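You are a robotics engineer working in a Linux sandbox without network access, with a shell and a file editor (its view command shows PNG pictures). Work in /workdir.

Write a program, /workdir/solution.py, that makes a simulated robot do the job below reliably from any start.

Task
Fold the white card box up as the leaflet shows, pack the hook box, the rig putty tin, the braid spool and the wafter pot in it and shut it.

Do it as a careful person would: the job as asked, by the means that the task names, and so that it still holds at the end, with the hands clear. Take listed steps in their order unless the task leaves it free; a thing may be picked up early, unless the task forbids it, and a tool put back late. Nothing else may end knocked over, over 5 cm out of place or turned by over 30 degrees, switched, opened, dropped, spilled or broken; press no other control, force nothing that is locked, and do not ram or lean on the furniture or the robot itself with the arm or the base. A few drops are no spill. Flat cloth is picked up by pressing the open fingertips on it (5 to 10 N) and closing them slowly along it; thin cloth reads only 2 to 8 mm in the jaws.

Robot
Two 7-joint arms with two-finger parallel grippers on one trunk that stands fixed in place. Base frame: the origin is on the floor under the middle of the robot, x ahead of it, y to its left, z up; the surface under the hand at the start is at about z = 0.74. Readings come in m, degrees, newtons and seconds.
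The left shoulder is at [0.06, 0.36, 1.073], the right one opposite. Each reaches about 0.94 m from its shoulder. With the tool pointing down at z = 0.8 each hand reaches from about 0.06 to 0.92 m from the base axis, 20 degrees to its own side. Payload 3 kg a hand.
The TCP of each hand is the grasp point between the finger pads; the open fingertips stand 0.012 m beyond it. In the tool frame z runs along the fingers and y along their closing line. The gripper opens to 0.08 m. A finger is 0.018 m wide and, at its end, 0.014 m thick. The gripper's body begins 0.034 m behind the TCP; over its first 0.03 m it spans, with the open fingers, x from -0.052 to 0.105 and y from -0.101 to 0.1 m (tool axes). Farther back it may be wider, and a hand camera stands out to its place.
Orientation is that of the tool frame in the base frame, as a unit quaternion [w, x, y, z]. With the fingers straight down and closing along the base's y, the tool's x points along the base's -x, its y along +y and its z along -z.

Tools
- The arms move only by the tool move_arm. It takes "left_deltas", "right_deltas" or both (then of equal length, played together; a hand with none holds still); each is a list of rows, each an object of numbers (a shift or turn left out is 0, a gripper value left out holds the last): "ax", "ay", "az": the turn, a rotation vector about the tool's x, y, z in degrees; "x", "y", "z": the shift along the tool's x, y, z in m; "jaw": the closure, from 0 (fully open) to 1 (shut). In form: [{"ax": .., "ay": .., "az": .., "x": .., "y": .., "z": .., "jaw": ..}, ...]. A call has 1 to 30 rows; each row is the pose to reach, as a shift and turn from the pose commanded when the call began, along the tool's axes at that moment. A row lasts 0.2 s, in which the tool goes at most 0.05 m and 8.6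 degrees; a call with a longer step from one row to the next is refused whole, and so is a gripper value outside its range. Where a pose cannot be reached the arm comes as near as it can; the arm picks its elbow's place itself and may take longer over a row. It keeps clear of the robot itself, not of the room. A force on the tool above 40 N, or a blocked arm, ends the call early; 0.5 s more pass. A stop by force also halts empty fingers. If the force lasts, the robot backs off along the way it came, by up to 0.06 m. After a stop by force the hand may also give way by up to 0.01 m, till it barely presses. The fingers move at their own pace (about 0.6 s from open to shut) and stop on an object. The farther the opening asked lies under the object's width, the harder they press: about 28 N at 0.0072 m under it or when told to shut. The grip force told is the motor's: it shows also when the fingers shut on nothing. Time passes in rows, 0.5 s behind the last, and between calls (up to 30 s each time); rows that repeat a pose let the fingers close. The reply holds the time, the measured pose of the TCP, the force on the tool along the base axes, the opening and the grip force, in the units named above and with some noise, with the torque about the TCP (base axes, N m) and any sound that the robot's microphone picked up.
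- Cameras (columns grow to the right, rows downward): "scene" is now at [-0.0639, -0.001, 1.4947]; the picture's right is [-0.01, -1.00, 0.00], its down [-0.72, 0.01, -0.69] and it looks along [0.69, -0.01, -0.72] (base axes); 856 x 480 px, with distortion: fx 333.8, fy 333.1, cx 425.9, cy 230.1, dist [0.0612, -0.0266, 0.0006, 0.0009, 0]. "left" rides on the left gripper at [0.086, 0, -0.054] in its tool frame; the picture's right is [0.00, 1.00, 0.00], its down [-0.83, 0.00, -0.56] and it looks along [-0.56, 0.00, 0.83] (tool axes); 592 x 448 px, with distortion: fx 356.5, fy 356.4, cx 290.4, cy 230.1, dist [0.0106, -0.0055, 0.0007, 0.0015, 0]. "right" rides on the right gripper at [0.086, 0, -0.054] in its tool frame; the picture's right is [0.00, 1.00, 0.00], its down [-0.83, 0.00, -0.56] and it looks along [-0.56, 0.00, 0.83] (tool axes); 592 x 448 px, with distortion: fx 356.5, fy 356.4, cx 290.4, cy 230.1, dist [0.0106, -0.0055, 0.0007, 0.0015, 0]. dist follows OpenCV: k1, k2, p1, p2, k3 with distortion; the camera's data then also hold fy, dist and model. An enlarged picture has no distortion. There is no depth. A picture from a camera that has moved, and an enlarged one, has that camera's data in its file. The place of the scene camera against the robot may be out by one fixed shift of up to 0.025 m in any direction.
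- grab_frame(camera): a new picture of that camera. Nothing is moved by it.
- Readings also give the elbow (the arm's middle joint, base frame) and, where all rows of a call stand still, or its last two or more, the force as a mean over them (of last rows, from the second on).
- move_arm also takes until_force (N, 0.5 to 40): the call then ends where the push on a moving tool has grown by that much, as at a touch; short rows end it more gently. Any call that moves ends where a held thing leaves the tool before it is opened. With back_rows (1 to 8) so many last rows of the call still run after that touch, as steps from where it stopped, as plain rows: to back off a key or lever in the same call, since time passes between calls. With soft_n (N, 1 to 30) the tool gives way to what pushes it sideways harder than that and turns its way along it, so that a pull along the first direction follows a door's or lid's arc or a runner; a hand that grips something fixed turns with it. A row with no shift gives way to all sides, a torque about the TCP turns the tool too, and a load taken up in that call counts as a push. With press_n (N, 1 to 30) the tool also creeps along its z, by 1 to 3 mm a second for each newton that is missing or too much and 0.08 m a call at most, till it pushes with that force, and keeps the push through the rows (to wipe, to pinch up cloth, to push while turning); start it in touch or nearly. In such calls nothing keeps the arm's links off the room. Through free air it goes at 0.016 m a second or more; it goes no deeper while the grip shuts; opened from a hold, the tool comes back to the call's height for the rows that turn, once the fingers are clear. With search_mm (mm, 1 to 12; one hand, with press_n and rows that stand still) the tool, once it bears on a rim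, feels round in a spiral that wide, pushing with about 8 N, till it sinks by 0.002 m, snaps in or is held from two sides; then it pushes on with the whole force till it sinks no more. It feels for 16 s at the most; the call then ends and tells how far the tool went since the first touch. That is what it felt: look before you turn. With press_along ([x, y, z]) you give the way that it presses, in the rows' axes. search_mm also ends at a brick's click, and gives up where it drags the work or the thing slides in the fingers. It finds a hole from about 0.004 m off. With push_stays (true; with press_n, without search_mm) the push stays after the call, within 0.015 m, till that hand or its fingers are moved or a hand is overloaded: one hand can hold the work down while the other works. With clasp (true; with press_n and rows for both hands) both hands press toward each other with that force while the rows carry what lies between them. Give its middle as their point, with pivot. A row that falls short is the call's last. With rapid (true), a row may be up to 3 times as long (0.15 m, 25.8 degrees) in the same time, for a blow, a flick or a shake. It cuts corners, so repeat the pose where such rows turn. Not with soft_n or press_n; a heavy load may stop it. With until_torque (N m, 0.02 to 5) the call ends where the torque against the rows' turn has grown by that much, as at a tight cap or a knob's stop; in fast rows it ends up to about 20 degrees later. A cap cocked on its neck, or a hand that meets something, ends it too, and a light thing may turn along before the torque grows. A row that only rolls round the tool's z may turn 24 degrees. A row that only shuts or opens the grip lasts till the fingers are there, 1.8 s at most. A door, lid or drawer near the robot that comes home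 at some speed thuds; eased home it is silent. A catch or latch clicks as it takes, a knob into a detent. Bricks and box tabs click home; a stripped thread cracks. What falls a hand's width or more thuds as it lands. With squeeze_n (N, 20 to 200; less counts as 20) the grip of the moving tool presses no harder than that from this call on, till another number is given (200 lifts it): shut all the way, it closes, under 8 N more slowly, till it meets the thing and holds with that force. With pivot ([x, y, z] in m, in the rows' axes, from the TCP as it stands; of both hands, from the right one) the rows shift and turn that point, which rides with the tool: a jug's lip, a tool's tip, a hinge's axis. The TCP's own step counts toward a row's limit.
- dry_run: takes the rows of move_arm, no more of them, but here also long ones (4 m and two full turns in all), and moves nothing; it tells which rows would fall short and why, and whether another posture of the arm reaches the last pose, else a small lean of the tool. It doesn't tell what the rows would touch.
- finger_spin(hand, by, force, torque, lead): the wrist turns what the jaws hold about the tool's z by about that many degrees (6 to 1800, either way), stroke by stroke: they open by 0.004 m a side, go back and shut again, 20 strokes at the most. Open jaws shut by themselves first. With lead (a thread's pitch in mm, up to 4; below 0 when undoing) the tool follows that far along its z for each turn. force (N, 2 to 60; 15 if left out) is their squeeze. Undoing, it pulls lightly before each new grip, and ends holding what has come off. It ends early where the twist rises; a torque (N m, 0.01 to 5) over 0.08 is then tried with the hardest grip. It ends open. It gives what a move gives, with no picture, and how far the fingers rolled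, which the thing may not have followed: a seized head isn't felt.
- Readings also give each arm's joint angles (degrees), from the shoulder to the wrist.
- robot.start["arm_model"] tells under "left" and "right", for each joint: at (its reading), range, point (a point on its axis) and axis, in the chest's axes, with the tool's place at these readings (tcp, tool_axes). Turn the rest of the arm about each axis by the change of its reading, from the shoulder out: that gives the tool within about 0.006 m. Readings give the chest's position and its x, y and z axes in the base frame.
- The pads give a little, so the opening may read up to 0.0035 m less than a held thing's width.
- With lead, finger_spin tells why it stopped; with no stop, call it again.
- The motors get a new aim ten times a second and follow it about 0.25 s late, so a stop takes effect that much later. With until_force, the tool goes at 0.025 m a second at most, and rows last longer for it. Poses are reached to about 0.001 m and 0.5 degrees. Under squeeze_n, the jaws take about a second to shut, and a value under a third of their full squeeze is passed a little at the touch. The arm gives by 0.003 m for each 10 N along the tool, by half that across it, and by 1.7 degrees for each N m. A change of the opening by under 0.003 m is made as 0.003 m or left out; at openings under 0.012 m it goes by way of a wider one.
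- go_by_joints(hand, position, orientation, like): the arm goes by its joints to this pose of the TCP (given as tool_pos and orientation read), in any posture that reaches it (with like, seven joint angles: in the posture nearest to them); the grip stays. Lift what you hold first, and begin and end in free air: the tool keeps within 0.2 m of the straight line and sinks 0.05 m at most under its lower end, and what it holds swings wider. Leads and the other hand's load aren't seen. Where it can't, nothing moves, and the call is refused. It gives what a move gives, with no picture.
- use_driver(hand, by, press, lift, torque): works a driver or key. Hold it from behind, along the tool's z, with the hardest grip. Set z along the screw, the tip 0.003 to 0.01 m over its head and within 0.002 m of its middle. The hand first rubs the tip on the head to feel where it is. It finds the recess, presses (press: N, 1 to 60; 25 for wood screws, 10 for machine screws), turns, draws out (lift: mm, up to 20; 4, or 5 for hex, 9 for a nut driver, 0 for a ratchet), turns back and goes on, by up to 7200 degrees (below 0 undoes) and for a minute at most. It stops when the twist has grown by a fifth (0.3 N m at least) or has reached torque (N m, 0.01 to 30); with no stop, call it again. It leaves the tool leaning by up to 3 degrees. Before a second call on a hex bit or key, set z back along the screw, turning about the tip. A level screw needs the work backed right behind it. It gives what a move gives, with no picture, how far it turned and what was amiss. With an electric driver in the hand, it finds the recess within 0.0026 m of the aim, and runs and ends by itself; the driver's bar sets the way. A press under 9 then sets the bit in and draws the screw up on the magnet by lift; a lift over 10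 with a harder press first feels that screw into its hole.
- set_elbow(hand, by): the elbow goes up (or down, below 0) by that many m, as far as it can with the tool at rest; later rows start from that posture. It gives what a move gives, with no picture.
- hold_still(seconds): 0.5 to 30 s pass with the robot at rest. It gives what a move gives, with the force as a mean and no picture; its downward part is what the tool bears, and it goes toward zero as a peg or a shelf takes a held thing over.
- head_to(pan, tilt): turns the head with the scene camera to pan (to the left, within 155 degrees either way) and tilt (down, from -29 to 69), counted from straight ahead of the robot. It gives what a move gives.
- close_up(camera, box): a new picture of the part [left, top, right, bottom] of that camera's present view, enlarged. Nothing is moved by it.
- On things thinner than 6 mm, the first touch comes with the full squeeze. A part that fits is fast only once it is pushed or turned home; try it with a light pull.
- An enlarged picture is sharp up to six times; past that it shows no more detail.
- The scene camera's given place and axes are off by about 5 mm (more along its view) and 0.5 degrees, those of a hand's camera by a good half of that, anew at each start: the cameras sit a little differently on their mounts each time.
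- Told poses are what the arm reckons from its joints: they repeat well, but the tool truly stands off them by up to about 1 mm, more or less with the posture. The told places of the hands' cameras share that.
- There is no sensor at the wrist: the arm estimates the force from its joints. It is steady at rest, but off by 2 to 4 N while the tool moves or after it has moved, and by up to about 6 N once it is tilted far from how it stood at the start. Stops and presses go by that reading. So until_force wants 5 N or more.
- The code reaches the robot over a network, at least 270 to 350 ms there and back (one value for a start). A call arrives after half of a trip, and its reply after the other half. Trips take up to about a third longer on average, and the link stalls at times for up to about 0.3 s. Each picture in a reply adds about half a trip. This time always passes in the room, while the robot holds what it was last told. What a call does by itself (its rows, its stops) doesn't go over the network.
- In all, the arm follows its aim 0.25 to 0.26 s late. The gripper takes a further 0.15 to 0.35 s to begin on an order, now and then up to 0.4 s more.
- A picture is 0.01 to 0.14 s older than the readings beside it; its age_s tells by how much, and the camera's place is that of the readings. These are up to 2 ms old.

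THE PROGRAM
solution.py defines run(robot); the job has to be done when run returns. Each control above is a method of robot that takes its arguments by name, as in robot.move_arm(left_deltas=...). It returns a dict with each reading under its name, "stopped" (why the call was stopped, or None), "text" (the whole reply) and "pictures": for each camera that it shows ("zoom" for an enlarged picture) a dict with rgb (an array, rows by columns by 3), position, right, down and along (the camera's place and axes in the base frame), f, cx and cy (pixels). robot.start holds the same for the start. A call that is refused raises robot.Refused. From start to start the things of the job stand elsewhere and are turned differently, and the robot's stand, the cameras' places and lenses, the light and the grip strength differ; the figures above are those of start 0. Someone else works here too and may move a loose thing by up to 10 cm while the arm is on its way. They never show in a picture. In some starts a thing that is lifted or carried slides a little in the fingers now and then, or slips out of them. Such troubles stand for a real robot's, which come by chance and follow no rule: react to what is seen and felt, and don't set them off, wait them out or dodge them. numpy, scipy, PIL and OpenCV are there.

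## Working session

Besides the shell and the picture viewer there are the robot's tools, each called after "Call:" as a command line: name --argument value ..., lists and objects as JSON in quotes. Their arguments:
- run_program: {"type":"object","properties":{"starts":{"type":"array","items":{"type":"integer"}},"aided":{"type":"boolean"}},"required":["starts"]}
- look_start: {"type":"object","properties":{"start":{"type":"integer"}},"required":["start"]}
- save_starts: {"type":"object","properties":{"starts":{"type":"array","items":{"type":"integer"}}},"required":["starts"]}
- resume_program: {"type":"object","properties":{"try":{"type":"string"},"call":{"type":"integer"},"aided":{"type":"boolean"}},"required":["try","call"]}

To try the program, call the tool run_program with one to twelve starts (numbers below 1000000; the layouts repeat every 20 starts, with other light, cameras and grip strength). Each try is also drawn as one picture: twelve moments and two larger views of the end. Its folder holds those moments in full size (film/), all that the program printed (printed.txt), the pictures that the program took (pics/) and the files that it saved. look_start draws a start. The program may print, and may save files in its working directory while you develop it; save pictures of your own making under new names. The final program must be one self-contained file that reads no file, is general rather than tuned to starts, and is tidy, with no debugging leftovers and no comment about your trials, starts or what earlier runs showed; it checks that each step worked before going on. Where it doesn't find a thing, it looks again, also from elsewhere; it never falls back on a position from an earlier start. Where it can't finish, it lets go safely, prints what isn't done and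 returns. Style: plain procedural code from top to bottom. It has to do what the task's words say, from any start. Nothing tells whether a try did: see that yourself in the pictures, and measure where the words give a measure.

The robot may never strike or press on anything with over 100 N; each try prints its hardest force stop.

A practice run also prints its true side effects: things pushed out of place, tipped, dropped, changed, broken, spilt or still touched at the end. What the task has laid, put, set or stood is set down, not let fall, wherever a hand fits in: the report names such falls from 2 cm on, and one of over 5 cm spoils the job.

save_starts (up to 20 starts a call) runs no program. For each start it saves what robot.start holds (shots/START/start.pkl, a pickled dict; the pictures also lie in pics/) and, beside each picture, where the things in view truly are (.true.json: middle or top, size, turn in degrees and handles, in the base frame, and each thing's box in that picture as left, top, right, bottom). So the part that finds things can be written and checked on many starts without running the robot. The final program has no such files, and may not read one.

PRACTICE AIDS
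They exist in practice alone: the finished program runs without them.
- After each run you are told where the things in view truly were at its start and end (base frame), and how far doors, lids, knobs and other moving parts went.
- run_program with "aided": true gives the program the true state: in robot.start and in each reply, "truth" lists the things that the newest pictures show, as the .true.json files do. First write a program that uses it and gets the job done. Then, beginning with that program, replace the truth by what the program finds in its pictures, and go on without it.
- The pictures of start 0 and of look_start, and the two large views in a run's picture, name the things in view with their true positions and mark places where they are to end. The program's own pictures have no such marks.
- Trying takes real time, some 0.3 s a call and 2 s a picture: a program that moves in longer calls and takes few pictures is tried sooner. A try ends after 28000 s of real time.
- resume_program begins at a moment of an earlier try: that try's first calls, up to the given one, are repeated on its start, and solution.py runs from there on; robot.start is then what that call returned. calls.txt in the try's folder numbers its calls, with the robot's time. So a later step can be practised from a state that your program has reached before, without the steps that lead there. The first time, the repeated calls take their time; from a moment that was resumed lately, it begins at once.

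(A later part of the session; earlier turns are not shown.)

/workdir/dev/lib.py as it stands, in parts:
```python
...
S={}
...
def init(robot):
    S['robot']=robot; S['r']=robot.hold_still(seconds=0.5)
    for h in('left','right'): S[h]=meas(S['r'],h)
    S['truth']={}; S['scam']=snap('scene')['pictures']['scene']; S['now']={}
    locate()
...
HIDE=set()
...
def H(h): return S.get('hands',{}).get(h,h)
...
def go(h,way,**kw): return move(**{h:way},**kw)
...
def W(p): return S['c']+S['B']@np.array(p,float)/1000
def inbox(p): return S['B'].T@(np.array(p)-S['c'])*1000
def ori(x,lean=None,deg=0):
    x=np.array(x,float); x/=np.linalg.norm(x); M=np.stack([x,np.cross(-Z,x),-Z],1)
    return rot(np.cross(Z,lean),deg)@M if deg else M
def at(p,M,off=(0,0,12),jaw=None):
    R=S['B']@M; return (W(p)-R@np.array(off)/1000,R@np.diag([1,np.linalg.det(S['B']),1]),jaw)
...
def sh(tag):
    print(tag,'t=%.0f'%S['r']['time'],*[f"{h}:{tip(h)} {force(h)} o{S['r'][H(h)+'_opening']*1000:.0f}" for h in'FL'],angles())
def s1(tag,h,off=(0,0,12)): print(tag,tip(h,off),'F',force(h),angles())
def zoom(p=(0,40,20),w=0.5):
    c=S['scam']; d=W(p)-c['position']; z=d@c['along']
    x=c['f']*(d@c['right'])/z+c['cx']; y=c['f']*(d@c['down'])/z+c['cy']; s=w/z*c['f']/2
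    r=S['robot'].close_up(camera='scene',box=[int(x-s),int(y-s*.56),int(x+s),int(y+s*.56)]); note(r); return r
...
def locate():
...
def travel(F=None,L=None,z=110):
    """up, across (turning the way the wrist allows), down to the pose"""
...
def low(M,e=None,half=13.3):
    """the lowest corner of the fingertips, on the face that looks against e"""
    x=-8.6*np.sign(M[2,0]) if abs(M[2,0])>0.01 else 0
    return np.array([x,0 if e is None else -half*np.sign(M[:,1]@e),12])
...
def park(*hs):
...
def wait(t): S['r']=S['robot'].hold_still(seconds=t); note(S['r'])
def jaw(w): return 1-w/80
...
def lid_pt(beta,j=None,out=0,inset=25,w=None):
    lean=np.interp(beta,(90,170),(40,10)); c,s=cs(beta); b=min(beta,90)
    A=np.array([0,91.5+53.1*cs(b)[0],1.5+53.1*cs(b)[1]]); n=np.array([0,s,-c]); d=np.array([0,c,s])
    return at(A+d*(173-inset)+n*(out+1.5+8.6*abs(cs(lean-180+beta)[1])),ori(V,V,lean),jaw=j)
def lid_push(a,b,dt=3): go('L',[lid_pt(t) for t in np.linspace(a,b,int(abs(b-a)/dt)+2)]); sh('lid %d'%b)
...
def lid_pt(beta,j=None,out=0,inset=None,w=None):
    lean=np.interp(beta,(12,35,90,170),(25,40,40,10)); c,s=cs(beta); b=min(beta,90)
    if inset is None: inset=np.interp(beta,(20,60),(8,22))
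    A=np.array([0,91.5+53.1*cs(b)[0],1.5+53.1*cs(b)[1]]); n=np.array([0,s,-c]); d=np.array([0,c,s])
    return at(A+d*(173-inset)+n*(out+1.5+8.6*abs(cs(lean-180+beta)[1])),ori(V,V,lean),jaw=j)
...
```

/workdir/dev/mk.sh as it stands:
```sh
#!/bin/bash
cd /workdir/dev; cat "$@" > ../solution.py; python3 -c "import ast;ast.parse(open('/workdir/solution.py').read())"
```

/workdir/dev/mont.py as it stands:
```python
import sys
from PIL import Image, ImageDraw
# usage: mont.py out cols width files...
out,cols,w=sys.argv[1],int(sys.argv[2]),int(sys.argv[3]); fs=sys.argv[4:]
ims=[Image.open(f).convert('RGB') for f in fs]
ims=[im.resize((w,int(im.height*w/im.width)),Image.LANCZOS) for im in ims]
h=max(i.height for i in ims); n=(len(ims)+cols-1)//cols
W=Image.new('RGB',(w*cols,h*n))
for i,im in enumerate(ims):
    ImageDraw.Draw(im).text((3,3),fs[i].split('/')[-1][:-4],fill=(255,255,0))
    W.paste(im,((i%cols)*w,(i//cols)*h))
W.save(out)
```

Call:
resume_program --try "049_start0" --call 261 --aided true

```text
start 0: the program ran to its end; ended at 709 s after 39 calls; force stops 0; side effects: none; picture: runs/051_start0/film.png
truly, at the start (base frame, m): white card box middle [0.614, 0.031, 0.741], turned 167.0 degrees; hook box middle [0.766, -0.426, 0.749], turned 150.0 degrees; white card box inside top [0.614, 0.029, 0.743], turned 167.0 degrees; rig putty tin middle [0.815, -0.316, 0.749], turned 7.0 degrees; braid spool middle [0.492, 0.287, 0.749], turned -140.0 degrees; wafter pot middle [0.818, 0.241, 0.753], turned 23.0 degrees; white card box right front ear middle [0.521, 0.173, 0.741], turned to -0.0 degrees (shut 90.0, open 0.0); white card box right side middle [0.494, 0.059, 0.741], turned to 0.0 degrees (shut 90.0, open 0.0); white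 card box wall top middle [0.648, 0.175, 0.741], turned to -0.0 degrees (shut 90.0, open 0.0); white card box front wall middle [0.641, 0.146, 0.741], turned to -0.0 degrees (shut 90.0, open 0.0); white card box inner wall middle [0.655, 0.204, 0.741], turned to -0.0 degrees (shut 90.0, open 0.0); white card box left lid wing middle [0.67, -0.223, 0.741], turned to 0.0 degrees (shut 90.0, open 0.0); white card box lid middle [0.561, -0.194, 0.741], turned to 0.0 degrees (shut 90.0, open 0.0); white card box lid flap middle [0.536, -0.3, 0.741], turned to 0.0 degrees (shut 90.0, open 0.0); white card box left back ear middle [0.707, -0.112, 0.741], turned to 0.0 degrees (shut 90.0, open 0.0); white card box back wall middle [0.587, -0.084, 0.741], turned to -0.0 degrees (shut 90.0, open 0.0)
truly, at the end (base frame, m): white card box middle [0.502, 0.0, 0.741], turned -180.0 degrees; hook box middle [0.766, -0.426, 0.749], turned 150.0 degrees; white card box inside top [0.502, -0.002, 0.743], turned -180.0 degrees; rig putty tin middle [0.815, -0.316, 0.749], turned 7.0 degrees; braid spool middle [0.492, 0.287, 0.749], turned -140.0 degrees; wafter pot middle [0.818, 0.241, 0.753], turned 23.0 degrees; white card box lid flap middle [0.503, -0.251, 0.899], turned to 97.7 degrees (shut 90.0, open 0.0); white card box lid middle [0.503, -0.2, 0.83], turned to -0.1 degrees (shut 90.0, open 0.0); white card box right lid wing middle [0.413, -0.19, 0.848], turned to 95.6 degrees (shut 90.0, open 0.0); white card box left lid wing middle [0.593, -0.19, 0.848], turned to 93.9 degrees (shut 90.0, open 0.0); white card box back wall middle [0.502, -0.113, 0.758], turned to 39.2 degrees (shut 90.0, open 0.0); white card box wall top middle [0.502, 0.088, 0.795], turned to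 81.5 degrees (shut 90.0, open 0.0); white card box front wall middle [0.502, 0.091, 0.768], turned to 89.5 degrees (shut 90.0, open 0.0); white card box inner wall middle [0.502, 0.084, 0.769], turned to 97.6 degrees (shut 90.0, open 0.0); white card box right back ear middle [0.435, -0.091, 0.769], turned to 85.0 degrees (shut 90.0, open 0.0); white card box left back ear middle [0.569, -0.09, 0.768], turned to 86.6 degrees (shut 90.0, open 0.0)
truly, parts that move: white card box right front ear turns from 90 (shut) to 0 (open) degrees: -0 at the start, -0 to 89.6 on the way, 89.6 at the end; white card box right side turns from 90 (shut) to 0 (open) degrees: 0 at the start, 0 to 88.9 on the way, 88.9 at the end; white card box wall top turns from 90 (shut) to 0 (open) degrees: -0 at the start, -0 to 81.6 on the way, 81.5 at the end; white card box front wall turns from 90 (shut) to 0 (open) degrees: -0 at the start, -0 to 89.5 on the way, 89.5 at the end; white card box inner wall turns from 90 (shut) to 0 (open) degrees: -0 at the start, -0 to 97.6 on the way, 97.6 at the end; white card box left lid wing turns from 90 (shut) to 0 (open) degrees: 0 at the start, 0 to 94 on the way, 93.9 at the end; white card box lid turns from 90 (shut) to 0 (open) degrees: 0 at the start, -3.7 to 14.3 on the way, -0.1 at the end; white card box lid flap turns from 90 (shut) to 0 (open) degrees: 0 at the start, 0 to 101 on the way, 97.7 at the end
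moved [0. 0.] yaw 0.0
side held t=632 F:[-97.4 -20.3  32.3] [ 2.9 -1.1  9.3] o3 L:[  2.4 359.3 148.3] [ 0.4  0.4 -0.9] o0 iw=98 lbe=84 ls=90 lf=101 rbe=84 rs=89 wt=82
flap t=642 F:[-97.6 -20.1  32.3] [ 2.4 -0.3  8.8] o3 L:[  0.4 315.   19. ] [-0.7  2.7 -1. ] o3 iw=98 lbe=84 llw=94 ls=90 lf=98 rlw=96 wt=82
20 t=645 F:[-97.4 -19.2  32. ] [0.7 1.8 8.8] o3 L:[  0.6 296.4  93.9] [ 0.1  1.7 -2.9] o3 bw=13 iw=98 lbe=84 llw=94 ls=90 lid=9 lf=95 rlw=96 wt=82
50 t=648 F:[-97.5 -18.7  32.3] [0.5 4.  8.7] o3 L:[  1.  223.  184.4] [ 0.4  3.3 -3.5] o3 bw=42 iw=98 lbe=86 llw=94 ls=90 lid=11 lf=95 rlw=96 wt=82
[-11.6, 27.9, 51.2, 120.4, -57.4, 98.3, 68.0]
rel t=657 F:[-97.3 -19.5  32.2] [0.5 1.3 8.5] o3 L:[  0.5 251.8 163.2] [ 0.   2.6 -1.4] o44 bw=11 iw=98 lbe=85 llw=94 ls=90 lid=-2 lf=98 rlw=96 wt=82
[-34.6, 16.0, 61.0, 133.4, -49.5, 68.4, 58.7]
[-11.8, 21.7, 6.6, 140.5, 49.3, 29.8, -141.8]
under t=668 F:[-100.   -25.2   32.1] [-1.7 -9.8  9.1] o3 L:[  0.3 313.   23.5] [ 2.  18.5  0.5] o50 bw=12 iw=98 lbe=85 llw=94 ls=90 lid=-4 lf=98 rlw=96 wt=82
lid 20 t=670 F:[-98.4 -21.6  31.8] [ 0.2 -3.4  7.5] o3 L:[  0.6 296.8  67.9] [-2.1  0.6 -2.4] o50 bw=22 iw=98 lbe=84 llw=94 ls=90 lid=1 lf=98 rlw=96 wt=82
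lid 35 t=672 F:[-98.5 -21.2  31.8] [-0.9 -2.1  7.3] o3 L:[  0.5 270.1 115. ] [-1.1  2.9 -3. ] o50 bw=32 iw=98 lbe=85 llw=94 ls=90 lid=6 lf=98 rlw=96 wt=82
lid 60 t=675 F:[-98.4 -21.1  31.7] [ 0.2 -3.   8.1] o3 L:[  1.1 201.3 173.8] [-0.9  2.7 -1. ] o50 bw=53 iw=98 lbe=87 llw=94 ls=90 lid=10 lf=98 rlw=96 wt=82
lid 90 t=678 F:[-98.8 -21.   31.9] [ 0.8 -2.5  7.9] o3 L:[  1.1  99.2 205.9] [-1.2  2.4 -1.2] o50 bw=82 iw=98 lbe=89 llw=94 ls=90 lid=10 lf=98 rlw=96 wt=82
lid 105 t=681 F:[-98.6 -20.9  31.9] [ 0.3 -2.   7.9] o3 L:[  0.9  59.1 202.7] [-0.8  3.8 -1.1] o50 bw=90 iw=98 lbe=90 llw=94 ls=90 lid=14 lf=98 rlw=96 wt=82
[2.1, 3.8, 27.1, 137.4, 56.3, 34.6, -107.6]
lid 40 t=690 F:[-98.5 -20.7  31.9] [ 1.1 -2.8  8.4] o3 L:[  1.  258.7 129.3] [-1.3  0.4 -0.5] o50 bw=41 iw=98 lbe=87 llw=94 ls=90 lf=98 rlw=96 wt=82
joints L [ 81.3 -42.4 -77.7   4.5  57.5 -20.1 -40. ] [-0.1 -1.1 -0.1  0.   1.1 -0.8 -0.7] None
moved [-0.9 -0.2] yaw 0.2
back wall t=708 F:[   1.8 -360.4  148.4] [0.4 0.9 0. ] o0 L:[  1.9 360.  148. ] [ 0.9  2.1 -1.6] o0 bw=39 iw=98 lbe=87 llw=94 lf=98 rbe=85 rlw=96 wt=82
```

```bash
cd /workdir; tail -3 runs/051_start0/calls.txt; cat >> dev/lib.py <<'EOF'
def top_hold(v=-90,depth=4,lean=30,w=40):
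    M=ori(-V,-V,lean); off=low(M); p=np.array([0,v,56.])
    travel(F=at(p+12*Z,M,off,jaw=jaw(w)),z=110); go('F',[at(p+2*Z,M,off),at(p-depth*Z,M,off)],step=3); s1('top hold','F',off)
EOF
cat > dev/e26.py <<'EOF'

def main(robot):
    init(robot); zoom(); locate(); HIDE.update(('fw','lfe','rfe'))
    top_hold()
    travel(L=lid_pt(30,jaw(50),inset=-50),z=200); go('L',[lid_pt(30)],step=8); sh('under')
    lid_push(30,90); lid_push(90,120); lid_push(120,140);lid_push(140,150); zoom((0,0,60),0.4)
    p,R=S[H('F')]; go('F',[(p+S['B']@[0,-0.03,0.02],R),(p+S['B']@[0,-0.12,0.03],R)]); sh('F off')
    for b in range(155,181,5): lid_push(b-5,b,1)
    zoom((0,0,60),0.4)
    for d in(2,4,6): go('L',[lid_pt(180,out=-d)]*3); sh(d)
    wait(4); go('L',[lid_pt(180,out=d) for d in(0,4,8,12,20,40)]); sh('up'); park('F','L'); zoom((0,0,50),0.4); sh('end'); wait(20); zoom((0,0,50),0.4); sh('end')
EOF
dev/mk.sh lib.py e26.py
```

```text
298 704.5 s move_arm
299 707.9 s go_by_joints
300 708.2 s close_up
```

Call:
resume_program --try "051_start0" --call 300 --aided true

```text
start 0: the program ran to its end; ended at 794 s after 36 calls; force stops 0; side effects: none; picture: runs/052_start0/film.png
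truly, at the start (base frame, m): white card box middle [0.614, 0.031, 0.741], turned 167.0 degrees; hook box middle [0.766, -0.426, 0.749], turned 150.0 degrees; white card box inside top [0.614, 0.029, 0.743], turned 167.0 degrees; rig putty tin middle [0.815, -0.316, 0.749], turned 7.0 degrees; braid spool middle [0.492, 0.287, 0.749], turned -140.0 degrees; wafter pot middle [0.818, 0.241, 0.753], turned 23.0 degrees; white card box right front ear middle [0.521, 0.173, 0.741], turned to -0.0 degrees (shut 90.0, open 0.0); white card box right side middle [0.494, 0.059, 0.741], turned to 0.0 degrees (shut 90.0, open 0.0); white card box wall top middle [0.648, 0.175, 0.741], turned to -0.0 degrees (shut 90.0, open 0.0); white card box front wall middle [0.641, 0.146, 0.741], turned to -0.0 degrees (shut 90.0, open 0.0); white card box inner wall middle [0.655, 0.204, 0.741], turned to -0.0 degrees (shut 90.0, open 0.0); white card box left lid wing middle [0.67, -0.223, 0.741], turned to 0.0 degrees (shut 90.0, open 0.0); white card box lid middle [0.561, -0.194, 0.741], turned to 0.0 degrees (shut 90.0, open 0.0); white card box lid flap middle [0.536, -0.3, 0.741], turned to 0.0 degrees (shut 90.0, open 0.0); white card box left back ear middle [0.707, -0.112, 0.741], turned to 0.0 degrees (shut 90.0, open 0.0); white card box back wall middle [0.587, -0.084, 0.741], turned to -0.0 degrees (shut 90.0, open 0.0)
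truly, at the end (base frame, m): white card box middle [0.5, 0.014, 0.741], turned -180.0 degrees; hook box middle [0.766, -0.426, 0.749], turned 150.0 degrees; rig putty tin middle [0.815, -0.316, 0.749], turned 7.0 degrees; braid spool middle [0.492, 0.287, 0.749], turned -140.0 degrees; wafter pot middle [0.818, 0.241, 0.753], turned 23.0 degrees; white card box wall top middle [0.5, 0.103, 0.795], turned to 81.5 degrees (shut 90.0, open 0.0); white card box front wall middle [0.5, 0.106, 0.768], turned to 89.5 degrees (shut 90.0, open 0.0); white card box inner wall middle [0.5, 0.099, 0.769], turned to 97.6 degrees (shut 90.0, open 0.0); white card box right front ear middle [0.432, 0.103, 0.768], turned to 89.6 degrees (shut 90.0, open 0.0); white card box lid flap middle [0.5, 0.062, 0.883], turned to 97.7 degrees (shut 90.0, open 0.0); white card box back wall middle [0.5, -0.081, 0.768], turned to 82.1 degrees (shut 90.0, open 0.0); white card box right back ear middle [0.433, -0.074, 0.768], turned to 89.1 degrees (shut 90.0, open 0.0); white card box lid middle [0.5, -0.017, 0.848], turned to 59.3 degrees (shut 90.0, open 0.0); white card box right lid wing middle [0.41, -0.001, 0.834], turned to 95.4 degrees (shut 90.0, open 0.0); white card box left lid wing middle [0.591, -0.001, 0.834], turned to 93.9 degrees (shut 90.0, open 0.0); white card box left side middle [0.596, 0.015, 0.768], turned to 90.2 degrees (shut 90.0, open 0.0)
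truly, parts that move: white card box right front ear turns from 90 (shut) to 0 (open) degrees: -0 at the start, -0 to 89.6 on the way, 89.6 at the end; white card box right side turns from 90 (shut) to 0 (open) degrees: 0 at the start, 0 to 89.5 on the way, 89.5 at the end; white card box wall top turns from 90 (shut) to 0 (open) degrees: -0 at the start, -0 to 81.6 on the way, 81.5 at the end; white card box front wall turns from 90 (shut) to 0 (open) degrees: -0 at the start, -0 to 89.9 on the way, 89.5 at the end; white card box inner wall turns from 90 (shut) to 0 (open) degrees: -0 at the start, -0 to 97.6 on the way, 97.6 at the end; white card box left lid wing turns from 90 (shut) to 0 (open) degrees: 0 at the start, 0 to 94 on the way, 93.9 at the end; white card box lid turns from 90 (shut) to 0 (open) degrees: 0 at the start, -3.7 to 91.9 on the way, 59.3 at the end; white card box lid flap turns from 90 (shut) to 0 (open) degrees: 0 at the start, 0 to 101 on the way, 97.7 at the end
0 t=734 F:[ -0.2 -81.9  60.6] [ 1.1 -0.2  9.6] o40 L:[  1.4  21.3 188.2] [-0.3  2.7 -0.3] o50 iw=98 llw=94 ls=90 lid=30 lf=98 rlw=96 rs=89 wt=82
lid 140 t=737 F:[ -0.2 -81.9  60.6] [1.3 0.1 9.9] o40 L:[  1.5 -21.5 154.2] [-1.4  3.1 -0.2] o50 iw=98 llw=94 ls=90 lid=50 lf=98 rlw=96 rs=89 wt=82
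lid 150 t=738 F:[ -0.2 -81.9  60.6] [ 1.2 -0.   9.8] o40 L:[  1.3 -38.  132.8] [-0.6  3.5  1.4] o50 iw=98 llw=94 ls=90 lid=60 lf=98 rlw=96 rs=89 wt=82
F off t=741 F:[  -0.  -202.1   86. ] [ 0.6  1.  -1.5] o40 L:[  1.3 -38.3 133.1] [-0.3  2.1  1.6] o50 iw=98 llw=94 ls=90 lid=59 lf=98 rlw=96 rs=89 wt=82
lid 155 t=743 F:[  -0.3 -202.8   86.3] [-0.2  1.  -0.9] o40 L:[  1.1 -43.7 120.8] [-0.2  2.   0.4] o50 iw=98 llw=94 ls=90 lid=64 lf=98 rlw=96 rs=89 wt=82
lid 160 t=746 F:[  -0.2 -202.7   86.4] [-0.1  0.6 -0.9] o40 L:[  1.  -49.4 107.6] [-0.2  2.8  0. ] o50 iw=98 llw=94 ls=90 lid=69 lf=98 rlw=96 rs=89 wt=82
lid 165 t=748 F:[  -0.1 -202.5   86.5] [-0.3  0.6 -0.7] o40 L:[  1.3 -53.8  95.9] [-0.1  2.8 -0.1] o50 iw=98 llw=94 ls=90 lid=73 lf=98 rlw=96 rs=89 wt=82
lid 170 t=750 F:[  -0.2 -202.6   86.5] [-0.3  0.4 -0.9] o40 L:[  0.8 -56.9  81.4] [-0.5  1.6  0.3] o50 iw=98 llw=94 ls=90 lid=79 lf=98 rlw=96 rs=89 wt=82
lid 175 t=752 F:[  -0.2 -202.5   86.5] [-0.3  0.5 -0.8] o40 L:[  0.8 -58.6  69.8] [-0.3  1.4  0.6] o50 iw=98 llw=94 ls=90 lid=84 lf=98 rlw=96 rs=89 wt=82
lid 180 t=754 F:[  -0.2 -202.6   86.5] [-0.3  0.4 -0.9] o40 L:[  0.8 -59.6  57. ] [0.  1.8 1.2] o50 iw=98 llw=94 ls=90 lid=90 lf=98 rlw=96 rs=89 wt=82
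2 t=756 F:[  -0.2 -202.6   86.5] [-0.3  0.4 -0.8] o40 L:[  1.  -59.7  55. ] [-0.5  1.6  1.3] o50 iw=98 llw=94 ls=90 lid=91 lf=98 rlw=96 rs=89 wt=82
4 t=758 F:[  -0.2 -202.6   86.5] [-0.3  0.4 -0.8] o40 L:[  0.7 -59.5  53.5] [-0.5  1.9  0.9] o50 iw=98 llw=94 ls=90 lid=92 lf=98 rlw=96 rs=89 wt=82
6 t=759 F:[  -0.2 -202.6   86.5] [-0.3  0.4 -0.8] o40 L:[  0.9 -59.5  52.5] [-0.3  1.8  3.3] o50 iw=98 llw=94 ls=90 lid=92 lf=98 rlw=96 rs=90 wt=82
up t=766 F:[  -0.2 -202.6   86.4] [-0.1  0.3 -0.8] o40 L:[  1.6 -59.8  97.2] [ 0.4  0.9 -1.1] o50 iw=98 llw=94 ls=90 lid=78 lf=98 rlw=96 rs=90 wt=82
joints L [ -0.4 -10.9  -0.3   1.6   9.9  -8.3  -6.2] [-0.1 -1.  -0.1  0.1  1.1 -0.6 -0.7] None
end t=772 F:[   1.7 -360.1  148.3] [-0.1  0.8  0. ] o0 L:[  2.5 360.1 148.2] [ 0.3  1.9 -0.9] o0 bw=82 iw=98 lbe=89 lid=59 lf=98 rbe=89 rlw=95 wt=82
end t=794 F:[   1.7 -360.1  148.3] [0.  0.8 0. ] o0 L:[  2.6 360.  148.1] [ 0.2  2.  -1.2] o0 bw=82 iw=98 lbe=89 lid=59 lf=98 rbe=89 rlw=95 wt=82
```

```bash
cd /workdir; tail -2 runs/052_start0/calls.txt; cat > dev/e27.py <<'EOF'

def main(robot):
    init(robot); zoom(); locate(); HIDE.update(('fw','lfe','rfe'))
    top_hold(v=-92)
    travel(L=lid_pt(132,jaw(50)),z=200); lid_push(132,152)
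    p,R=S[H('F')]; go('F',[(p+S['B']@[0,-0.03,0.02],R),(p+S['B']@[0,-0.12,0.03],R)]); sh('F off')
    lid_push(152,180)
    for T in(1,1,2,4):
        go('L',[lid_pt(180,out=d) for d in(0,-3,-5)])
        for k in range(T): wait(30)
        sh('held')
        go('L',[lid_pt(t) for t in np.linspace(180,150,11)]); wait(2); zoom((0,0,50),0.4); sh(T); lid_push(150,180)
    go('L',[lid_pt(180,out=d) for d in(0,4,8,12,20,40)]); park('F','L'); zoom((0,0,50),0.4); sh('end'); wait(20); zoom((0,0,50),0.4); sh('end')
EOF
dev/mk.sh lib.py e27.py
```

```text
335 793.6 s hold_still
336 794.0 s close_up
```

Call:
resume_program --try "052_start0" --call 336 --aided true

```text
start 0: the program ran to its end; ended at 808 s after 10 calls; force stops 1, the hardest at 41 N; side effects: none; picture: runs/053_start0/film.png
truly, at the start (base frame, m): white card box middle [0.614, 0.031, 0.741], turned 167.0 degrees; hook box middle [0.766, -0.426, 0.749], turned 150.0 degrees; white card box inside top [0.614, 0.029, 0.743], turned 167.0 degrees; rig putty tin middle [0.815, -0.316, 0.749], turned 7.0 degrees; braid spool middle [0.492, 0.287, 0.749], turned -140.0 degrees; wafter pot middle [0.818, 0.241, 0.753], turned 23.0 degrees; white card box right front ear middle [0.521, 0.173, 0.741], turned to -0.0 degrees (shut 90.0, open 0.0); white card box right side middle [0.494, 0.059, 0.741], turned to 0.0 degrees (shut 90.0, open 0.0); white card box wall top middle [0.648, 0.175, 0.741], turned to -0.0 degrees (shut 90.0, open 0.0); white card box front wall middle [0.641, 0.146, 0.741], turned to -0.0 degrees (shut 90.0, open 0.0); white card box inner wall middle [0.655, 0.204, 0.741], turned to -0.0 degrees (shut 90.0, open 0.0); white card box left lid wing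 middle [0.67, -0.223, 0.741], turned to 0.0 degrees (shut 90.0, open 0.0); white card box lid middle [0.561, -0.194, 0.741], turned to 0.0 degrees (shut 90.0, open 0.0); white card box lid flap middle [0.536, -0.3, 0.741], turned to 0.0 degrees (shut 90.0, open 0.0); white card box left back ear middle [0.707, -0.112, 0.741], turned to 0.0 degrees (shut 90.0, open 0.0); white card box back wall middle [0.587, -0.084, 0.741], turned to -0.0 degrees (shut 90.0, open 0.0)
truly, at the end (base frame, m): white card box middle [0.5, 0.013, 0.741], turned 180.0 degrees; hook box middle [0.766, -0.426, 0.749], turned 150.0 degrees; white card box inside top [0.5, 0.011, 0.743], turned 180.0 degrees; braid spool middle [0.492, 0.287, 0.749], turned -140.0 degrees; wafter pot middle [0.818, 0.241, 0.753], turned 23.0 degrees; white card box wall top middle [0.5, 0.101, 0.795], turned to 81.4 degrees (shut 90.0, open 0.0); white card box lid flap middle [0.5, -0.031, 0.935], turned to 97.8 degrees (shut 90.0, open 0.0); white card box inner wall middle [0.5, 0.097, 0.769], turned to 97.8 degrees (shut 90.0, open 0.0); white card box front wall middle [0.5, 0.104, 0.768], turned to 89.5 degrees (shut 90.0, open 0.0); white card box right front ear middle [0.433, 0.101, 0.768], turned to 89.6 degrees (shut 90.0, open 0.0); white card box lid middle [0.5, -0.08, 0.865], turned to 57.8 degrees (shut 90.0, open 0.0); white card box right lid wing middle [0.41, -0.06, 0.861], turned to 95.7 degrees (shut 90.0, open 0.0); white card box right side middle [0.404, 0.013, 0.768], turned to 90.1 degrees (shut 90.0, open 0.0); white card box left side middle [0.596, 0.013, 0.768], turned to 90.2 degrees (shut 90.0, open 0.0); white card box right back ear middle [0.433, -0.077, 0.768], turned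 to 87.5 degrees (shut 90.0, open 0.0); white card box back wall middle [0.5, -0.095, 0.763], turned to 52.8 degrees (shut 90.0, open 0.0)
truly, parts that move: white card box right front ear turns from 90 (shut) to 0 (open) degrees: -0 at the start, -0 to 89.6 on the way, 89.6 at the end; white card box right side turns from 90 (shut) to 0 (open) degrees: 0 at the start, 0 to 90.1 on the way, 90.1 at the end; white card box wall top turns from 90 (shut) to 0 (open) degrees: -0 at the start, -0 to 81.5 on the way, 81.4 at the end; white card box front wall turns from 90 (shut) to 0 (open) degrees: -0 at the start, -0 to 89.9 on the way, 89.5 at the end; white card box inner wall turns from 90 (shut) to 0 (open) degrees: -0 at the start, -0 to 97.8 on the way, 97.8 at the end; white card box left lid wing turns from 90 (shut) to 0 (open) degrees: 0 at the start, 0 to 93.9 on the way, 93.9 at the end; white card box lid turns from 90 (shut) to 0 (open) degrees: 0 at the start, -0.2 to 91.9 on the way, 57.8 at the end; white card box lid flap turns from 90 (shut) to 0 (open) degrees: 0 at the start, 0 to 97.8 on the way, 97.8 at the end
moved [0. 0.] yaw 0.0
top hold [  0.4 -92.2  55.6] F [ 2.8 -0.  12.8] bw=82 iw=98 llw=94 ls=90 lid=59 lf=98 rlw=95 rs=90 wt=82
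RESYNC right [  1.2 -26.4   0.6] stopped in row 10 (right hand): the force on the tool passed its limit at 41 N (the readings are from after the stop); the commanded pose is now the measured one []
STOP t=808 F:[  0.2 -84.4  59.5] [ 0.7  0.9 -0.6] o40 L:[ -1.1  21.  201.5] [-0.3  2.3 -1.8] o50 iw=98 ls=90 lid=58 lf=98 rbe=88 rlw=96 rs=90 wt=81
```

```bash
cat /workdir/runs/053_start0/printed.txt
```

```text
moved [0. 0.] yaw 0.0
top hold [  0.4 -92.2  55.6] F [ 2.8 -0.  12.8] bw=82 iw=98 llw=94 ls=90 lid=59 lf=98 rlw=95 rs=90 wt=82
RESYNC right [  1.2 -26.4   0.6] stopped in row 10 (right hand): the force on the tool passed its limit at 41 N (the readings are from after the stop); the commanded pose is now the measured one []
STOP t=808 F:[  0.2 -84.4  59.5] [ 0.7  0.9 -0.6] o40 L:[ -1.1  21.  201.5] [-0.3  2.3 -1.8] o50 iw=98 ls=90 lid=58 lf=98 rbe=88 rlw=96 rs=90 wt=81
```

```bash
cd /workdir; tail -12 runs/053_start0/calls.txt; python3 dev/mont.py /tmp/m.png 3 600 runs/053_start0/film/0[5-9]* runs/053_start0/film/1*
```

```text
335 793.6 s hold_still
336 794.0 s close_up
337 795.4 s hold_still
338 795.7 s grab_frame
339 796.2 s close_up
340 797.4 s move_arm
341 799.9 s move_arm
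342 801.5 s move_arm
343 803.5 s move_arm
344 804.7 s move_arm
345 807.6 s move_arm
346 808.0 s close_up
```

View /tmp/m.png

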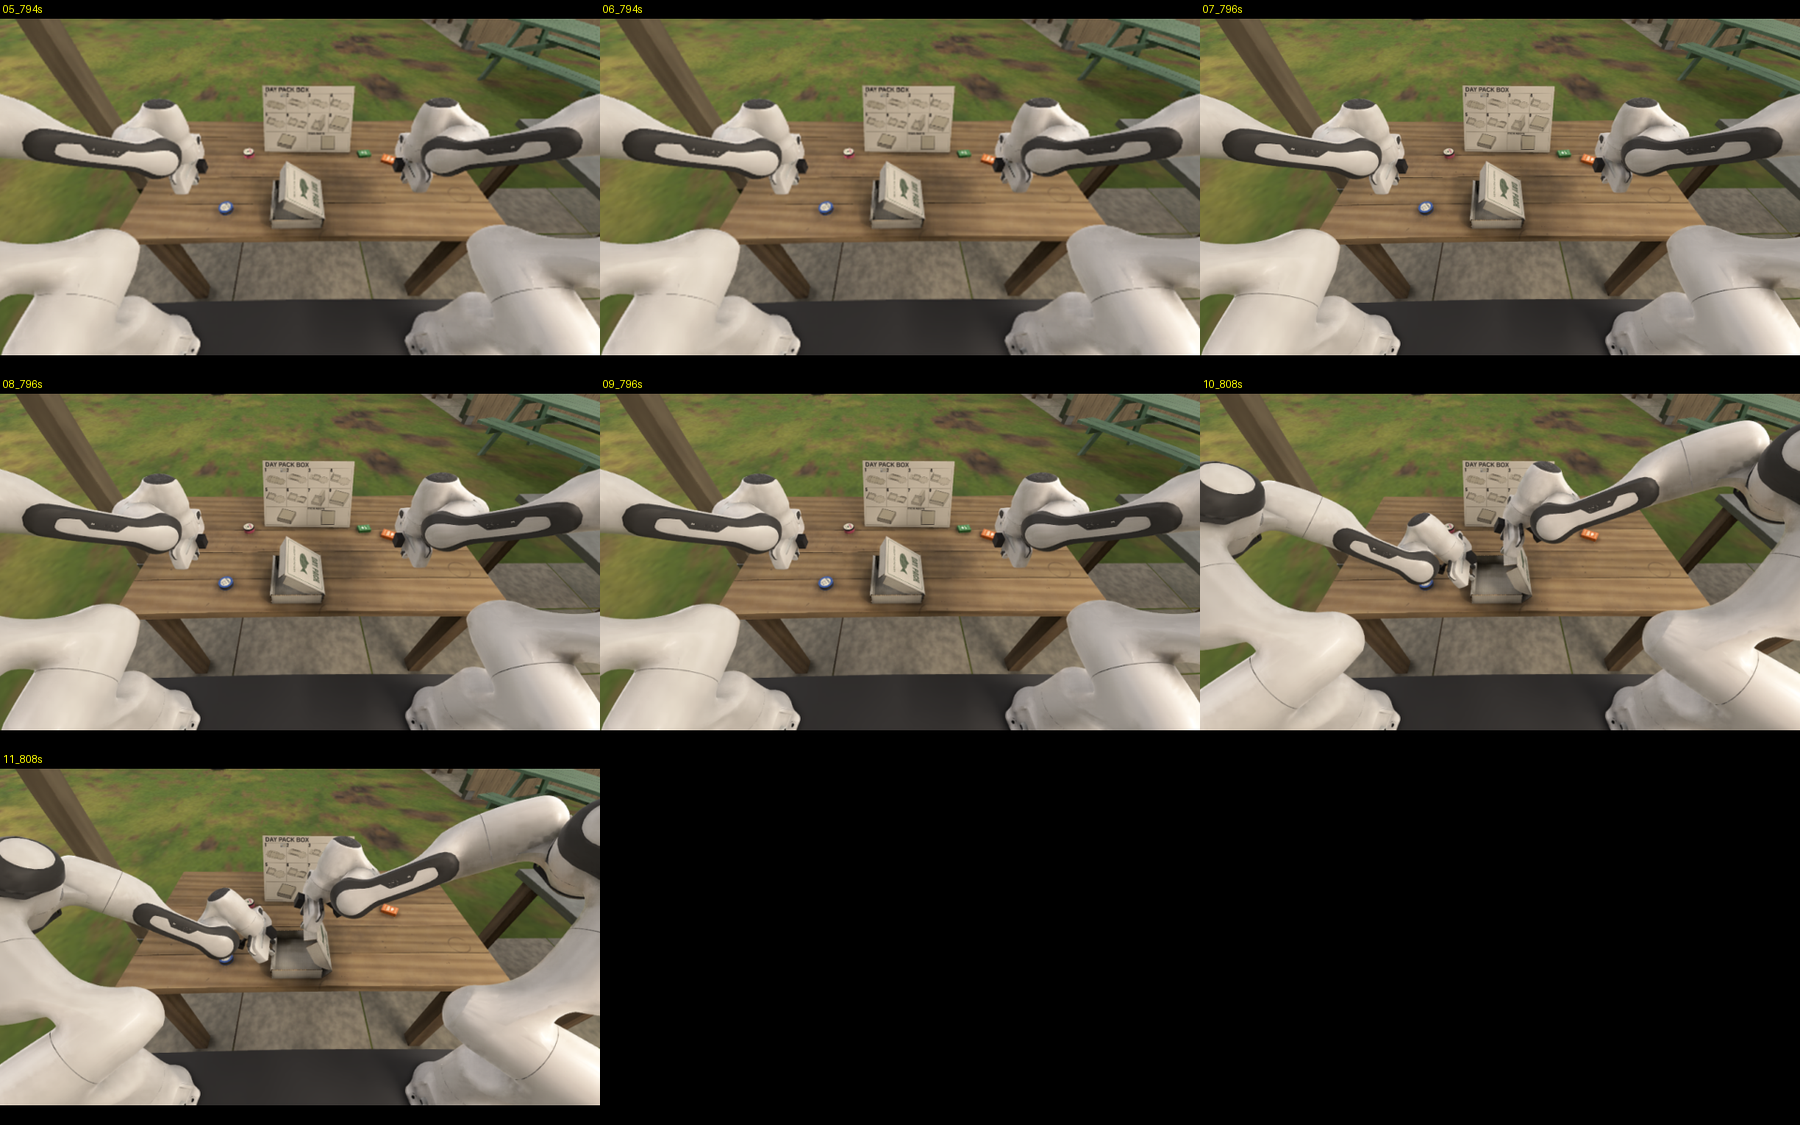

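```bash
cd /workdir; cat > dev/e27.py <<'EOF'

def main(robot):
    init(robot); zoom(); locate(); HIDE.update(('fw','lfe','rfe'))
    top_hold(v=-92); zoom((0,0,80),0.6); sh('hold')
    p,R,j=lid_pt(132,jaw(50)); print(inbox(p))
    for v in(300,200,120,60,20,0):
        go('L',[(W((0,v,212)),R,j)]); sh(v); print(S['r'][H('L')+'_joint angles'],S['r'][H('F')+'_joint angles'])
    zoom((0,0,80),0.6)
    lid_push(132,152)
    p,R=S[H('F')]; go('F',[(p+S['B']@[0,-0.03,0.02],R),(p+S['B']@[0,-0.12,0.03],R)]); sh('F off')
    lid_push(152,180)
    for T in(1,1,2,4):
        go('L',[lid_pt(180,out=d) for d in(0,-3,-5)])
        for k in range(T): wait(30)
        sh('held')
        go('L',[lid_pt(t) for t in np.linspace(180,150,11)]); wait(2); zoom((0,0,50),0.4); sh(T); lid_push(150,180)
    go('L',[lid_pt(180,out=d) for d in(0,4,8,12,20,40)]); park('F','L'); zoom((0,0,50),0.4); sh('end'); wait(20); zoom((0,0,50),0.4); sh('end')
EOF
dev/mk.sh lib.py e27.py
```

```text
(no output)
```

Call:
resume_program --try "052_start0" --call 336 --aided true

```text
start 0: the program ran to its end; ended at 814 s after 17 calls; force stops 1, the hardest at 61 N; side effects: dp box roll is still touched; picture: runs/054_start0/film.png
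truly, at the start (base frame, m): white card box middle [0.614, 0.031, 0.741], turned 167.0 degrees; hook box middle [0.766, -0.426, 0.749], turned 150.0 degrees; white card box inside top [0.614, 0.029, 0.743], turned 167.0 degrees; rig putty tin middle [0.815, -0.316, 0.749], turned 7.0 degrees; braid spool middle [0.492, 0.287, 0.749], turned -140.0 degrees; wafter pot middle [0.818, 0.241, 0.753], turned 23.0 degrees; white card box right front ear middle [0.521, 0.173, 0.741], turned to -0.0 degrees (shut 90.0, open 0.0); white card box right side middle [0.494, 0.059, 0.741], turned to 0.0 degrees (shut 90.0, open 0.0); white card box wall top middle [0.648, 0.175, 0.741], turned to -0.0 degrees (shut 90.0, open 0.0); white card box front wall middle [0.641, 0.146, 0.741], turned to -0.0 degrees (shut 90.0, open 0.0); white card box inner wall middle [0.655, 0.204, 0.741], turned to -0.0 degrees (shut 90.0, open 0.0); white card box left lid wing middle [0.67, -0.223, 0.741], turned to 0.0 degrees (shut 90.0, open 0.0); white card box lid middle [0.561, -0.194, 0.741], turned to 0.0 degrees (shut 90.0, open 0.0); white card box lid flap middle [0.536, -0.3, 0.741], turned to 0.0 degrees (shut 90.0, open 0.0); white card box left back ear middle [0.707, -0.112, 0.741], turned to 0.0 degrees (shut 90.0, open 0.0); white card box back wall middle [0.587, -0.084, 0.741], turned to -0.0 degrees (shut 90.0, open 0.0)
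truly, at the end (base frame, m): white card box middle [0.503, 0.018, 0.741], turned -179.0 degrees; hook box middle [0.766, -0.426, 0.749], turned 150.0 degrees; white card box inside top [0.503, 0.016, 0.743], turned -179.0 degrees; braid spool middle [0.492, 0.287, 0.749], turned -140.0 degrees; wafter pot middle [0.818, 0.241, 0.753], turned 23.0 degrees; white card box wall top middle [0.502, 0.107, 0.795], turned to 81.4 degrees (shut 90.0, open 0.0); white card box inner wall middle [0.502, 0.103, 0.769], turned to 97.7 degrees (shut 90.0, open 0.0); white card box front wall middle [0.502, 0.11, 0.768], turned to 89.6 degrees (shut 90.0, open 0.0); white card box lid flap middle [0.503, -0.028, 0.936], turned to 98.6 degrees (shut 90.0, open 0.0); white card box lid middle [0.504, -0.077, 0.865], turned to 57.4 degrees (shut 90.0, open 0.0); white card box right side middle [0.407, 0.017, 0.768], turned to 91.4 degrees (shut 90.0, open 0.0); white card box left side middle [0.599, 0.019, 0.768], turned to 91.4 degrees (shut 90.0, open 0.0); white card box right lid wing middle [0.414, -0.057, 0.861], turned to 95.6 degrees (shut 90.0, open 0.0); white card box right back ear middle [0.437, -0.072, 0.767], turned to 88.5 degrees (shut 90.0, open 0.0); white card box left back ear middle [0.57, -0.07, 0.767], turned to 88.5 degrees (shut 90.0, open 0.0); white card box back wall middle [0.504, -0.09, 0.763], turned to 52.3 degrees (shut 90.0, open 0.0)
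truly, parts that move: white card box right front ear turns from 90 (shut) to 0 (open) degrees: -0 at the start, -0 to 89.6 on the way, 89.6 at the end; white card box right side turns from 90 (shut) to 0 (open) degrees: 0 at the start, 0 to 91.4 on the way, 91.4 at the end; white card box wall top turns from 90 (shut) to 0 (open) degrees: -0 at the start, -0 to 81.5 on the way, 81.4 at the end; white card box front wall turns from 90 (shut) to 0 (open) degrees: -0 at the start, -0 to 90.6 on the way, 89.6 at the end; white card box inner wall turns from 90 (shut) to 0 (open) degrees: -0 at the start, -0 to 97.7 on the way, 97.7 at the end; white card box left lid wing turns from 90 (shut) to 0 (open) degrees: 0 at the start, 0 to 93.9 on the way, 93.9 at the end; white card box lid turns from 90 (shut) to 0 (open) degrees: 0 at the start, 0 to 61.7 on the way, 57.4 at the end; white card box lid flap turns from 90 (shut) to 0 (open) degrees: 0 at the start, 0 to 98.6 on the way, 98.6 at the end
moved [0. 0.] yaw 0.0
top hold [  0.1 -92.3  55.5] F [2.5 0.6 9.8] bw=82 iw=98 llw=94 ls=90 lid=59 lf=98 rlw=95 rs=90 wt=82
hold t=803 F:[  0.1 -84.9  59.8] [2.5 0.6 9.8] o40 L:[  0.6 374.6 148.2] [-0.1  2.2 -1.2] o0 bw=82 iw=98 llw=94 ls=90 lid=59 lf=98 rbe=89 rlw=95 rs=90 wt=82
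[ -0.   -0.9 181.1]
300 t=805 F:[ -0.  -84.9  59.8] [1.8 1.3 9. ] o40 L:[  0.1 294.8 201.8] [-0.7  2.4 -2. ] o50 bw=82 iw=98 llw=94 ls=90 lid=59 lf=98 rbe=89 rlw=95 rs=90 wt=82
[-94.3, 56.1, 93.7, 144.8, -44.2, 48.8, -55.9] [-48.8, 57.1, 59.8, 136.1, -62.7, 19.0, -32.6]
200 t=807 F:[ -0.  -84.9  59.8] [ 2.8  1.6 10.3] o40 L:[ -0.2 194.7 200.9] [-1.2  1.2 -1.7] o50 bw=50 iw=98 llw=94 ls=90 lid=55 lf=98 rbe=87 rlw=95 rs=90 wt=82
[-79.0, 50.8, 91.2, 143.4, -44.0, 41.0, -44.8] [-48.8, 57.1, 59.7, 136.1, -62.7, 18.9, -32.6]
120 t=808 F:[ -0.  -84.9  59.8] [ 2.9 -0.2 13.4] o40 L:[  0.3 114.9 201.4] [ 0.   2.4 -0.4] o50 bw=50 iw=98 llw=94 ls=90 lid=55 lf=98 rbe=87 rlw=95 rs=90 wt=82
[-64.5, 47.6, 87.2, 139.3, -44.1, 36.6, -36.5] [-48.7, 57.1, 59.7, 136.1, -62.7, 18.9, -32.6]
60 t=810 F:[ -0.  -84.8  59.8] [ 2.7  0.1 13.3] o40 L:[ -0.2  54.9 201. ] [-0.3  1.9 -1.9] o50 bw=55 iw=98 llw=94 ls=90 lid=60 lf=98 rbe=87 rlw=95 rs=90 wt=82
[-52.4, 45.4, 82.6, 134.4, -43.4, 34.2, -31.4] [-48.7, 57.1, 59.7, 136.1, -62.7, 18.9, -32.6]
20 t=811 F:[  0.  -86.2  59.5] [ 2.  -3.3 12.3] o40 L:[ -0.2  16.8 204.6] [1.  8.2 8. ] o50 bw=59 iw=98 llw=94 ls=90 lid=62 lf=98 rbe=90 rlw=96 rs=90 wt=82
[-44.8, 44.5, 80.0, 130.6, -42.5, 34.0, -28.7] [-48.9, 57.0, 59.7, 136.1, -62.6, 19.0, -32.7]
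0 t=812 F:[ -0.3 -89.2  59.1] [  4.2 -12.3  11.6] o40 L:[ -1.5  -1.9 209.5] [ 3.  15.5 18.9] o49 bw=61 iw=98 llw=94 ls=90 lid=61 lf=98 rbe=99 rlw=96 rs=90 wt=82
[-41.2, 43.6, 78.9, 128.6, -42.1, 33.8, -26.6] [-49.2, 56.9, 59.7, 136.2, -62.6, 19.2, -32.8]
RESYNC right [  3.3 -41.9  74.2] stopped in row 2 (right hand): the force on the tool passed its limit at 61 N (the readings are from after the stop); the commanded pose is now the measured one []
STOP t=814 F:[ -1.4 -90.7  59.9] [-0.7  0.5  2.1] o40 L:[ -3.4   0.3 203. ] [-0.1  3.5 -3.5] o50 iw=98 lbe=88 ls=91 lid=57 lf=99 rbe=88 rlw=96 rs=91 wt=81
```

```bash
cat /workdir/runs/054_start0/printed.txt
```

```text
moved [0. 0.] yaw 0.0
top hold [  0.1 -92.3  55.5] F [2.5 0.6 9.8] bw=82 iw=98 llw=94 ls=90 lid=59 lf=98 rlw=95 rs=90 wt=82
hold t=803 F:[  0.1 -84.9  59.8] [2.5 0.6 9.8] o40 L:[  0.6 374.6 148.2] [-0.1  2.2 -1.2] o0 bw=82 iw=98 llw=94 ls=90 lid=59 lf=98 rbe=89 rlw=95 rs=90 wt=82
[ -0.   -0.9 181.1]
300 t=805 F:[ -0.  -84.9  59.8] [1.8 1.3 9. ] o40 L:[  0.1 294.8 201.8] [-0.7  2.4 -2. ] o50 bw=82 iw=98 llw=94 ls=90 lid=59 lf=98 rbe=89 rlw=95 rs=90 wt=82
[-94.3, 56.1, 93.7, 144.8, -44.2, 48.8, -55.9] [-48.8, 57.1, 59.8, 136.1, -62.7, 19.0, -32.6]
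200 t=807 F:[ -0.  -84.9  59.8] [ 2.8  1.6 10.3] o40 L:[ -0.2 194.7 200.9] [-1.2  1.2 -1.7] o50 bw=50 iw=98 llw=94 ls=90 lid=55 lf=98 rbe=87 rlw=95 rs=90 wt=82
[-79.0, 50.8, 91.2, 143.4, -44.0, 41.0, -44.8] [-48.8, 57.1, 59.7, 136.1, -62.7, 18.9, -32.6]
120 t=808 F:[ -0.  -84.9  59.8] [ 2.9 -0.2 13.4] o40 L:[  0.3 114.9 201.4] [ 0.   2.4 -0.4] o50 bw=50 iw=98 llw=94 ls=90 lid=55 lf=98 rbe=87 rlw=95 rs=90 wt=82
[-64.5, 47.6, 87.2, 139.3, -44.1, 36.6, -36.5] [-48.7, 57.1, 59.7, 136.1, -62.7, 18.9, -32.6]
60 t=810 F:[ -0.  -84.8  59.8] [ 2.7  0.1 13.3] o40 L:[ -0.2  54.9 201. ] [-0.3  1.9 -1.9] o50 bw=55 iw=98 llw=94 ls=90 lid=60 lf=98 rbe=87 rlw=95 rs=90 wt=82
[-52.4, 45.4, 82.6, 134.4, -43.4, 34.2, -31.4] [-48.7, 57.1, 59.7, 136.1, -62.7, 18.9, -32.6]
20 t=811 F:[  0.  -86.2  59.5] [ 2.  -3.3 12.3] o40 L:[ -0.2  16.8 204.6] [1.  8.2 8. ] o50 bw=59 iw=98 llw=94 ls=90 lid=62 lf=98 rbe=90 rlw=96 rs=90 wt=82
[-44.8, 44.5, 80.0, 130.6, -42.5, 34.0, -28.7] [-48.9, 57.0, 59.7, 136.1, -62.6, 19.0, -32.7]
0 t=812 F:[ -0.3 -89.2  59.1] [  4.2 -12.3  11.6] o40 L:[ -1.5  -1.9 209.5] [ 3.  15.5 18.9] o49 bw=61 iw=98 llw=94 ls=90 lid=61 lf=98 rbe=99 rlw=96 rs=90 wt=82
[-41.2, 43.6, 78.9, 128.6, -42.1, 33.8, -26.6] [-49.2, 56.9, 59.7, 136.2, -62.6, 19.2, -32.8]
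RESYNC right [  3.3 -41.9  74.2] stopped in row 2 (right hand): the force on the tool passed its limit at 61 N (the readings are from after the stop); the commanded pose is now the measured one []
STOP t=814 F:[ -1.4 -90.7  59.9] [-0.7  0.5  2.1] o40 L:[ -3.4   0.3 203. ] [-0.1  3.5 -3.5] o50 iw=98 lbe=88 ls=91 lid=57 lf=99 rbe=88 rlw=96 rs=91 wt=81
```

```bash
cd /workdir; grep -n "close_up\|joints\|grab" runs/047_start0/calls.txt | tail -12; cat runs/047_start0/printed.txt | cut -c1-200 | tail -32
```

```text
182:182 410.3 s grab_frame
183:183 410.8 s close_up
187:187 419.7 s go_by_joints
188:188 423.8 s go_by_joints
189:189 424.1 s grab_frame
203:203 468.0 s close_up
208:208 481.7 s go_by_joints
209:209 482.0 s close_up
223:223 525.3 s close_up
228:228 537.5 s close_up
242:242 581.6 s close_up
247:247 593.7 s close_up
moved [0. 0.] yaw -0.0
joints F [ 95.5 -42.3 -92.    4.6  57.2 -20.5 -39.8] [ 0.2 -1.2 -0.2  0.   1.1 -0.7 -0.6] None
joints L [ 98.1 -42.4 -94.7   4.7  57.3 -20.4 -39.7] [ 0.  -1.  -0.1  0.   1.1 -0.6 -0.9] None
hold [ -5.1 184.5   2.8] F [-4.9  6.1 23.7] 
 bite [145.7 255.6   4.2] F [-1.1  0.8 -0.8] rlw=8
 bite [145.7 255.5   4.2] F [-2.4  1.1 -0.9] rlw=24
 90 [ 92.5 260.4  33.1] F [ 2.2  1.6 -3.1] rlw=91
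 bend 162 [ 59.1 260.4  14. ] F [2.5 0.5 2. ] rlw=161
held t=468 F:[ -5.  191.7   5.6] [-5.1  4.1 24.1] o66 L:[107.3 252.4  16.3] [ 2.3 -0.   1.2] o70 rlw=161
 bend 70 [101.6 260.4  33.5] F [-0.8  1.9 -0.6] rlw=96
joints L [ -0.1 -10.3  -0.5   1.3   9.3  -7.5  -6. ] [-0.1 -1.4 -0.1  0.2  1.  -1.1 -0.7] None
moved [ 2.1 -1.5] yaw -0.3
done t=482 F:[ -33.5 -219.8  147.7] [1.3 0.6 0.1] o0 L:[-28.4 501.1 148. ] [-0.2  1.6 -0.5] o0 rlw=96
hold [  5.  185.3   2.8] F [-5.7  4.2 23.1] rlw=96
 bite [-145.2  255.5    4.3] F [-0.8  0.4 -1.1] llw=8 rlw=96
 bite [-145.   255.3    4.1] F [-0.6  0.1 -0.6] llw=23 rlw=96
 90 [-90.9 260.5  33.8] F [-4.5  1.  -5.7] llw=90 rlw=96
 bend 162 [-59.2 260.5  15. ] F [-6.1 -0.5  2.8] llw=158 rlw=96
held t=525 F:[  8.1 193.    5.7] [ 1.3  2.6 24.5] o66 L:[-107.3  252.3   17.4] [-5.3 -0.1  2.5] o69 llw=159 rlw=96
 bend 70 [-101.6  260.6   32.2] F [-0.4  0.8 -1.2] llw=94 rlw=96
moved [ 0.7 -1.5] yaw 0.5
done t=537 F:[ -32.1 -218.2  148.3] [ 1.   1.5 -0.5] o0 L:[-33.4 502.3 148.1] [-1.2 -0.  -0.6] o0 llw=94 rlw=96
hold [ -1.  194.2   2.7] F [-4.8  4.7 21.5] llw=94 rlw=96
 bite [-37.3 370.7   4.7] F [-0.2  0.6 -0.6] llw=94 lf=9 rlw=96
 bite [-37.9 370.6   4.5] F [-0.   0.7 -1.2] llw=94 lf=24 rlw=96
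 90 [-37.4 317.   33.4] F [-0.9  2.7 -3.4] llw=94 lf=90 rlw=96
 bend 172 [-37.6 283.9   8.8] F [-0.9  3.1  3.3] llw=94 lf=170 rlw=96
held t=581 F:[ -0.2 199.7   5.7] [-1.7 -1.5 24. ] o79 L:[-29.3 332.2  10.9] [-1.   2.5  3. ] o70 llw=94 lf=170 rlw=96
 bend 70 [-38.  327.6  32.2] F [-1.  -0.2 -1. ] llw=94 lf=101 rlw=96
moved [ 3.1 -2.5] yaw -0.3
done t=593 F:[ -36.4 -214.7  148.2] [ 0.   0.9 -0.2] o0 L:[-33.  504.9 148.5] [-0.1  1.1 -0.9] o0 llw=94 lf=101 rlw=96
```

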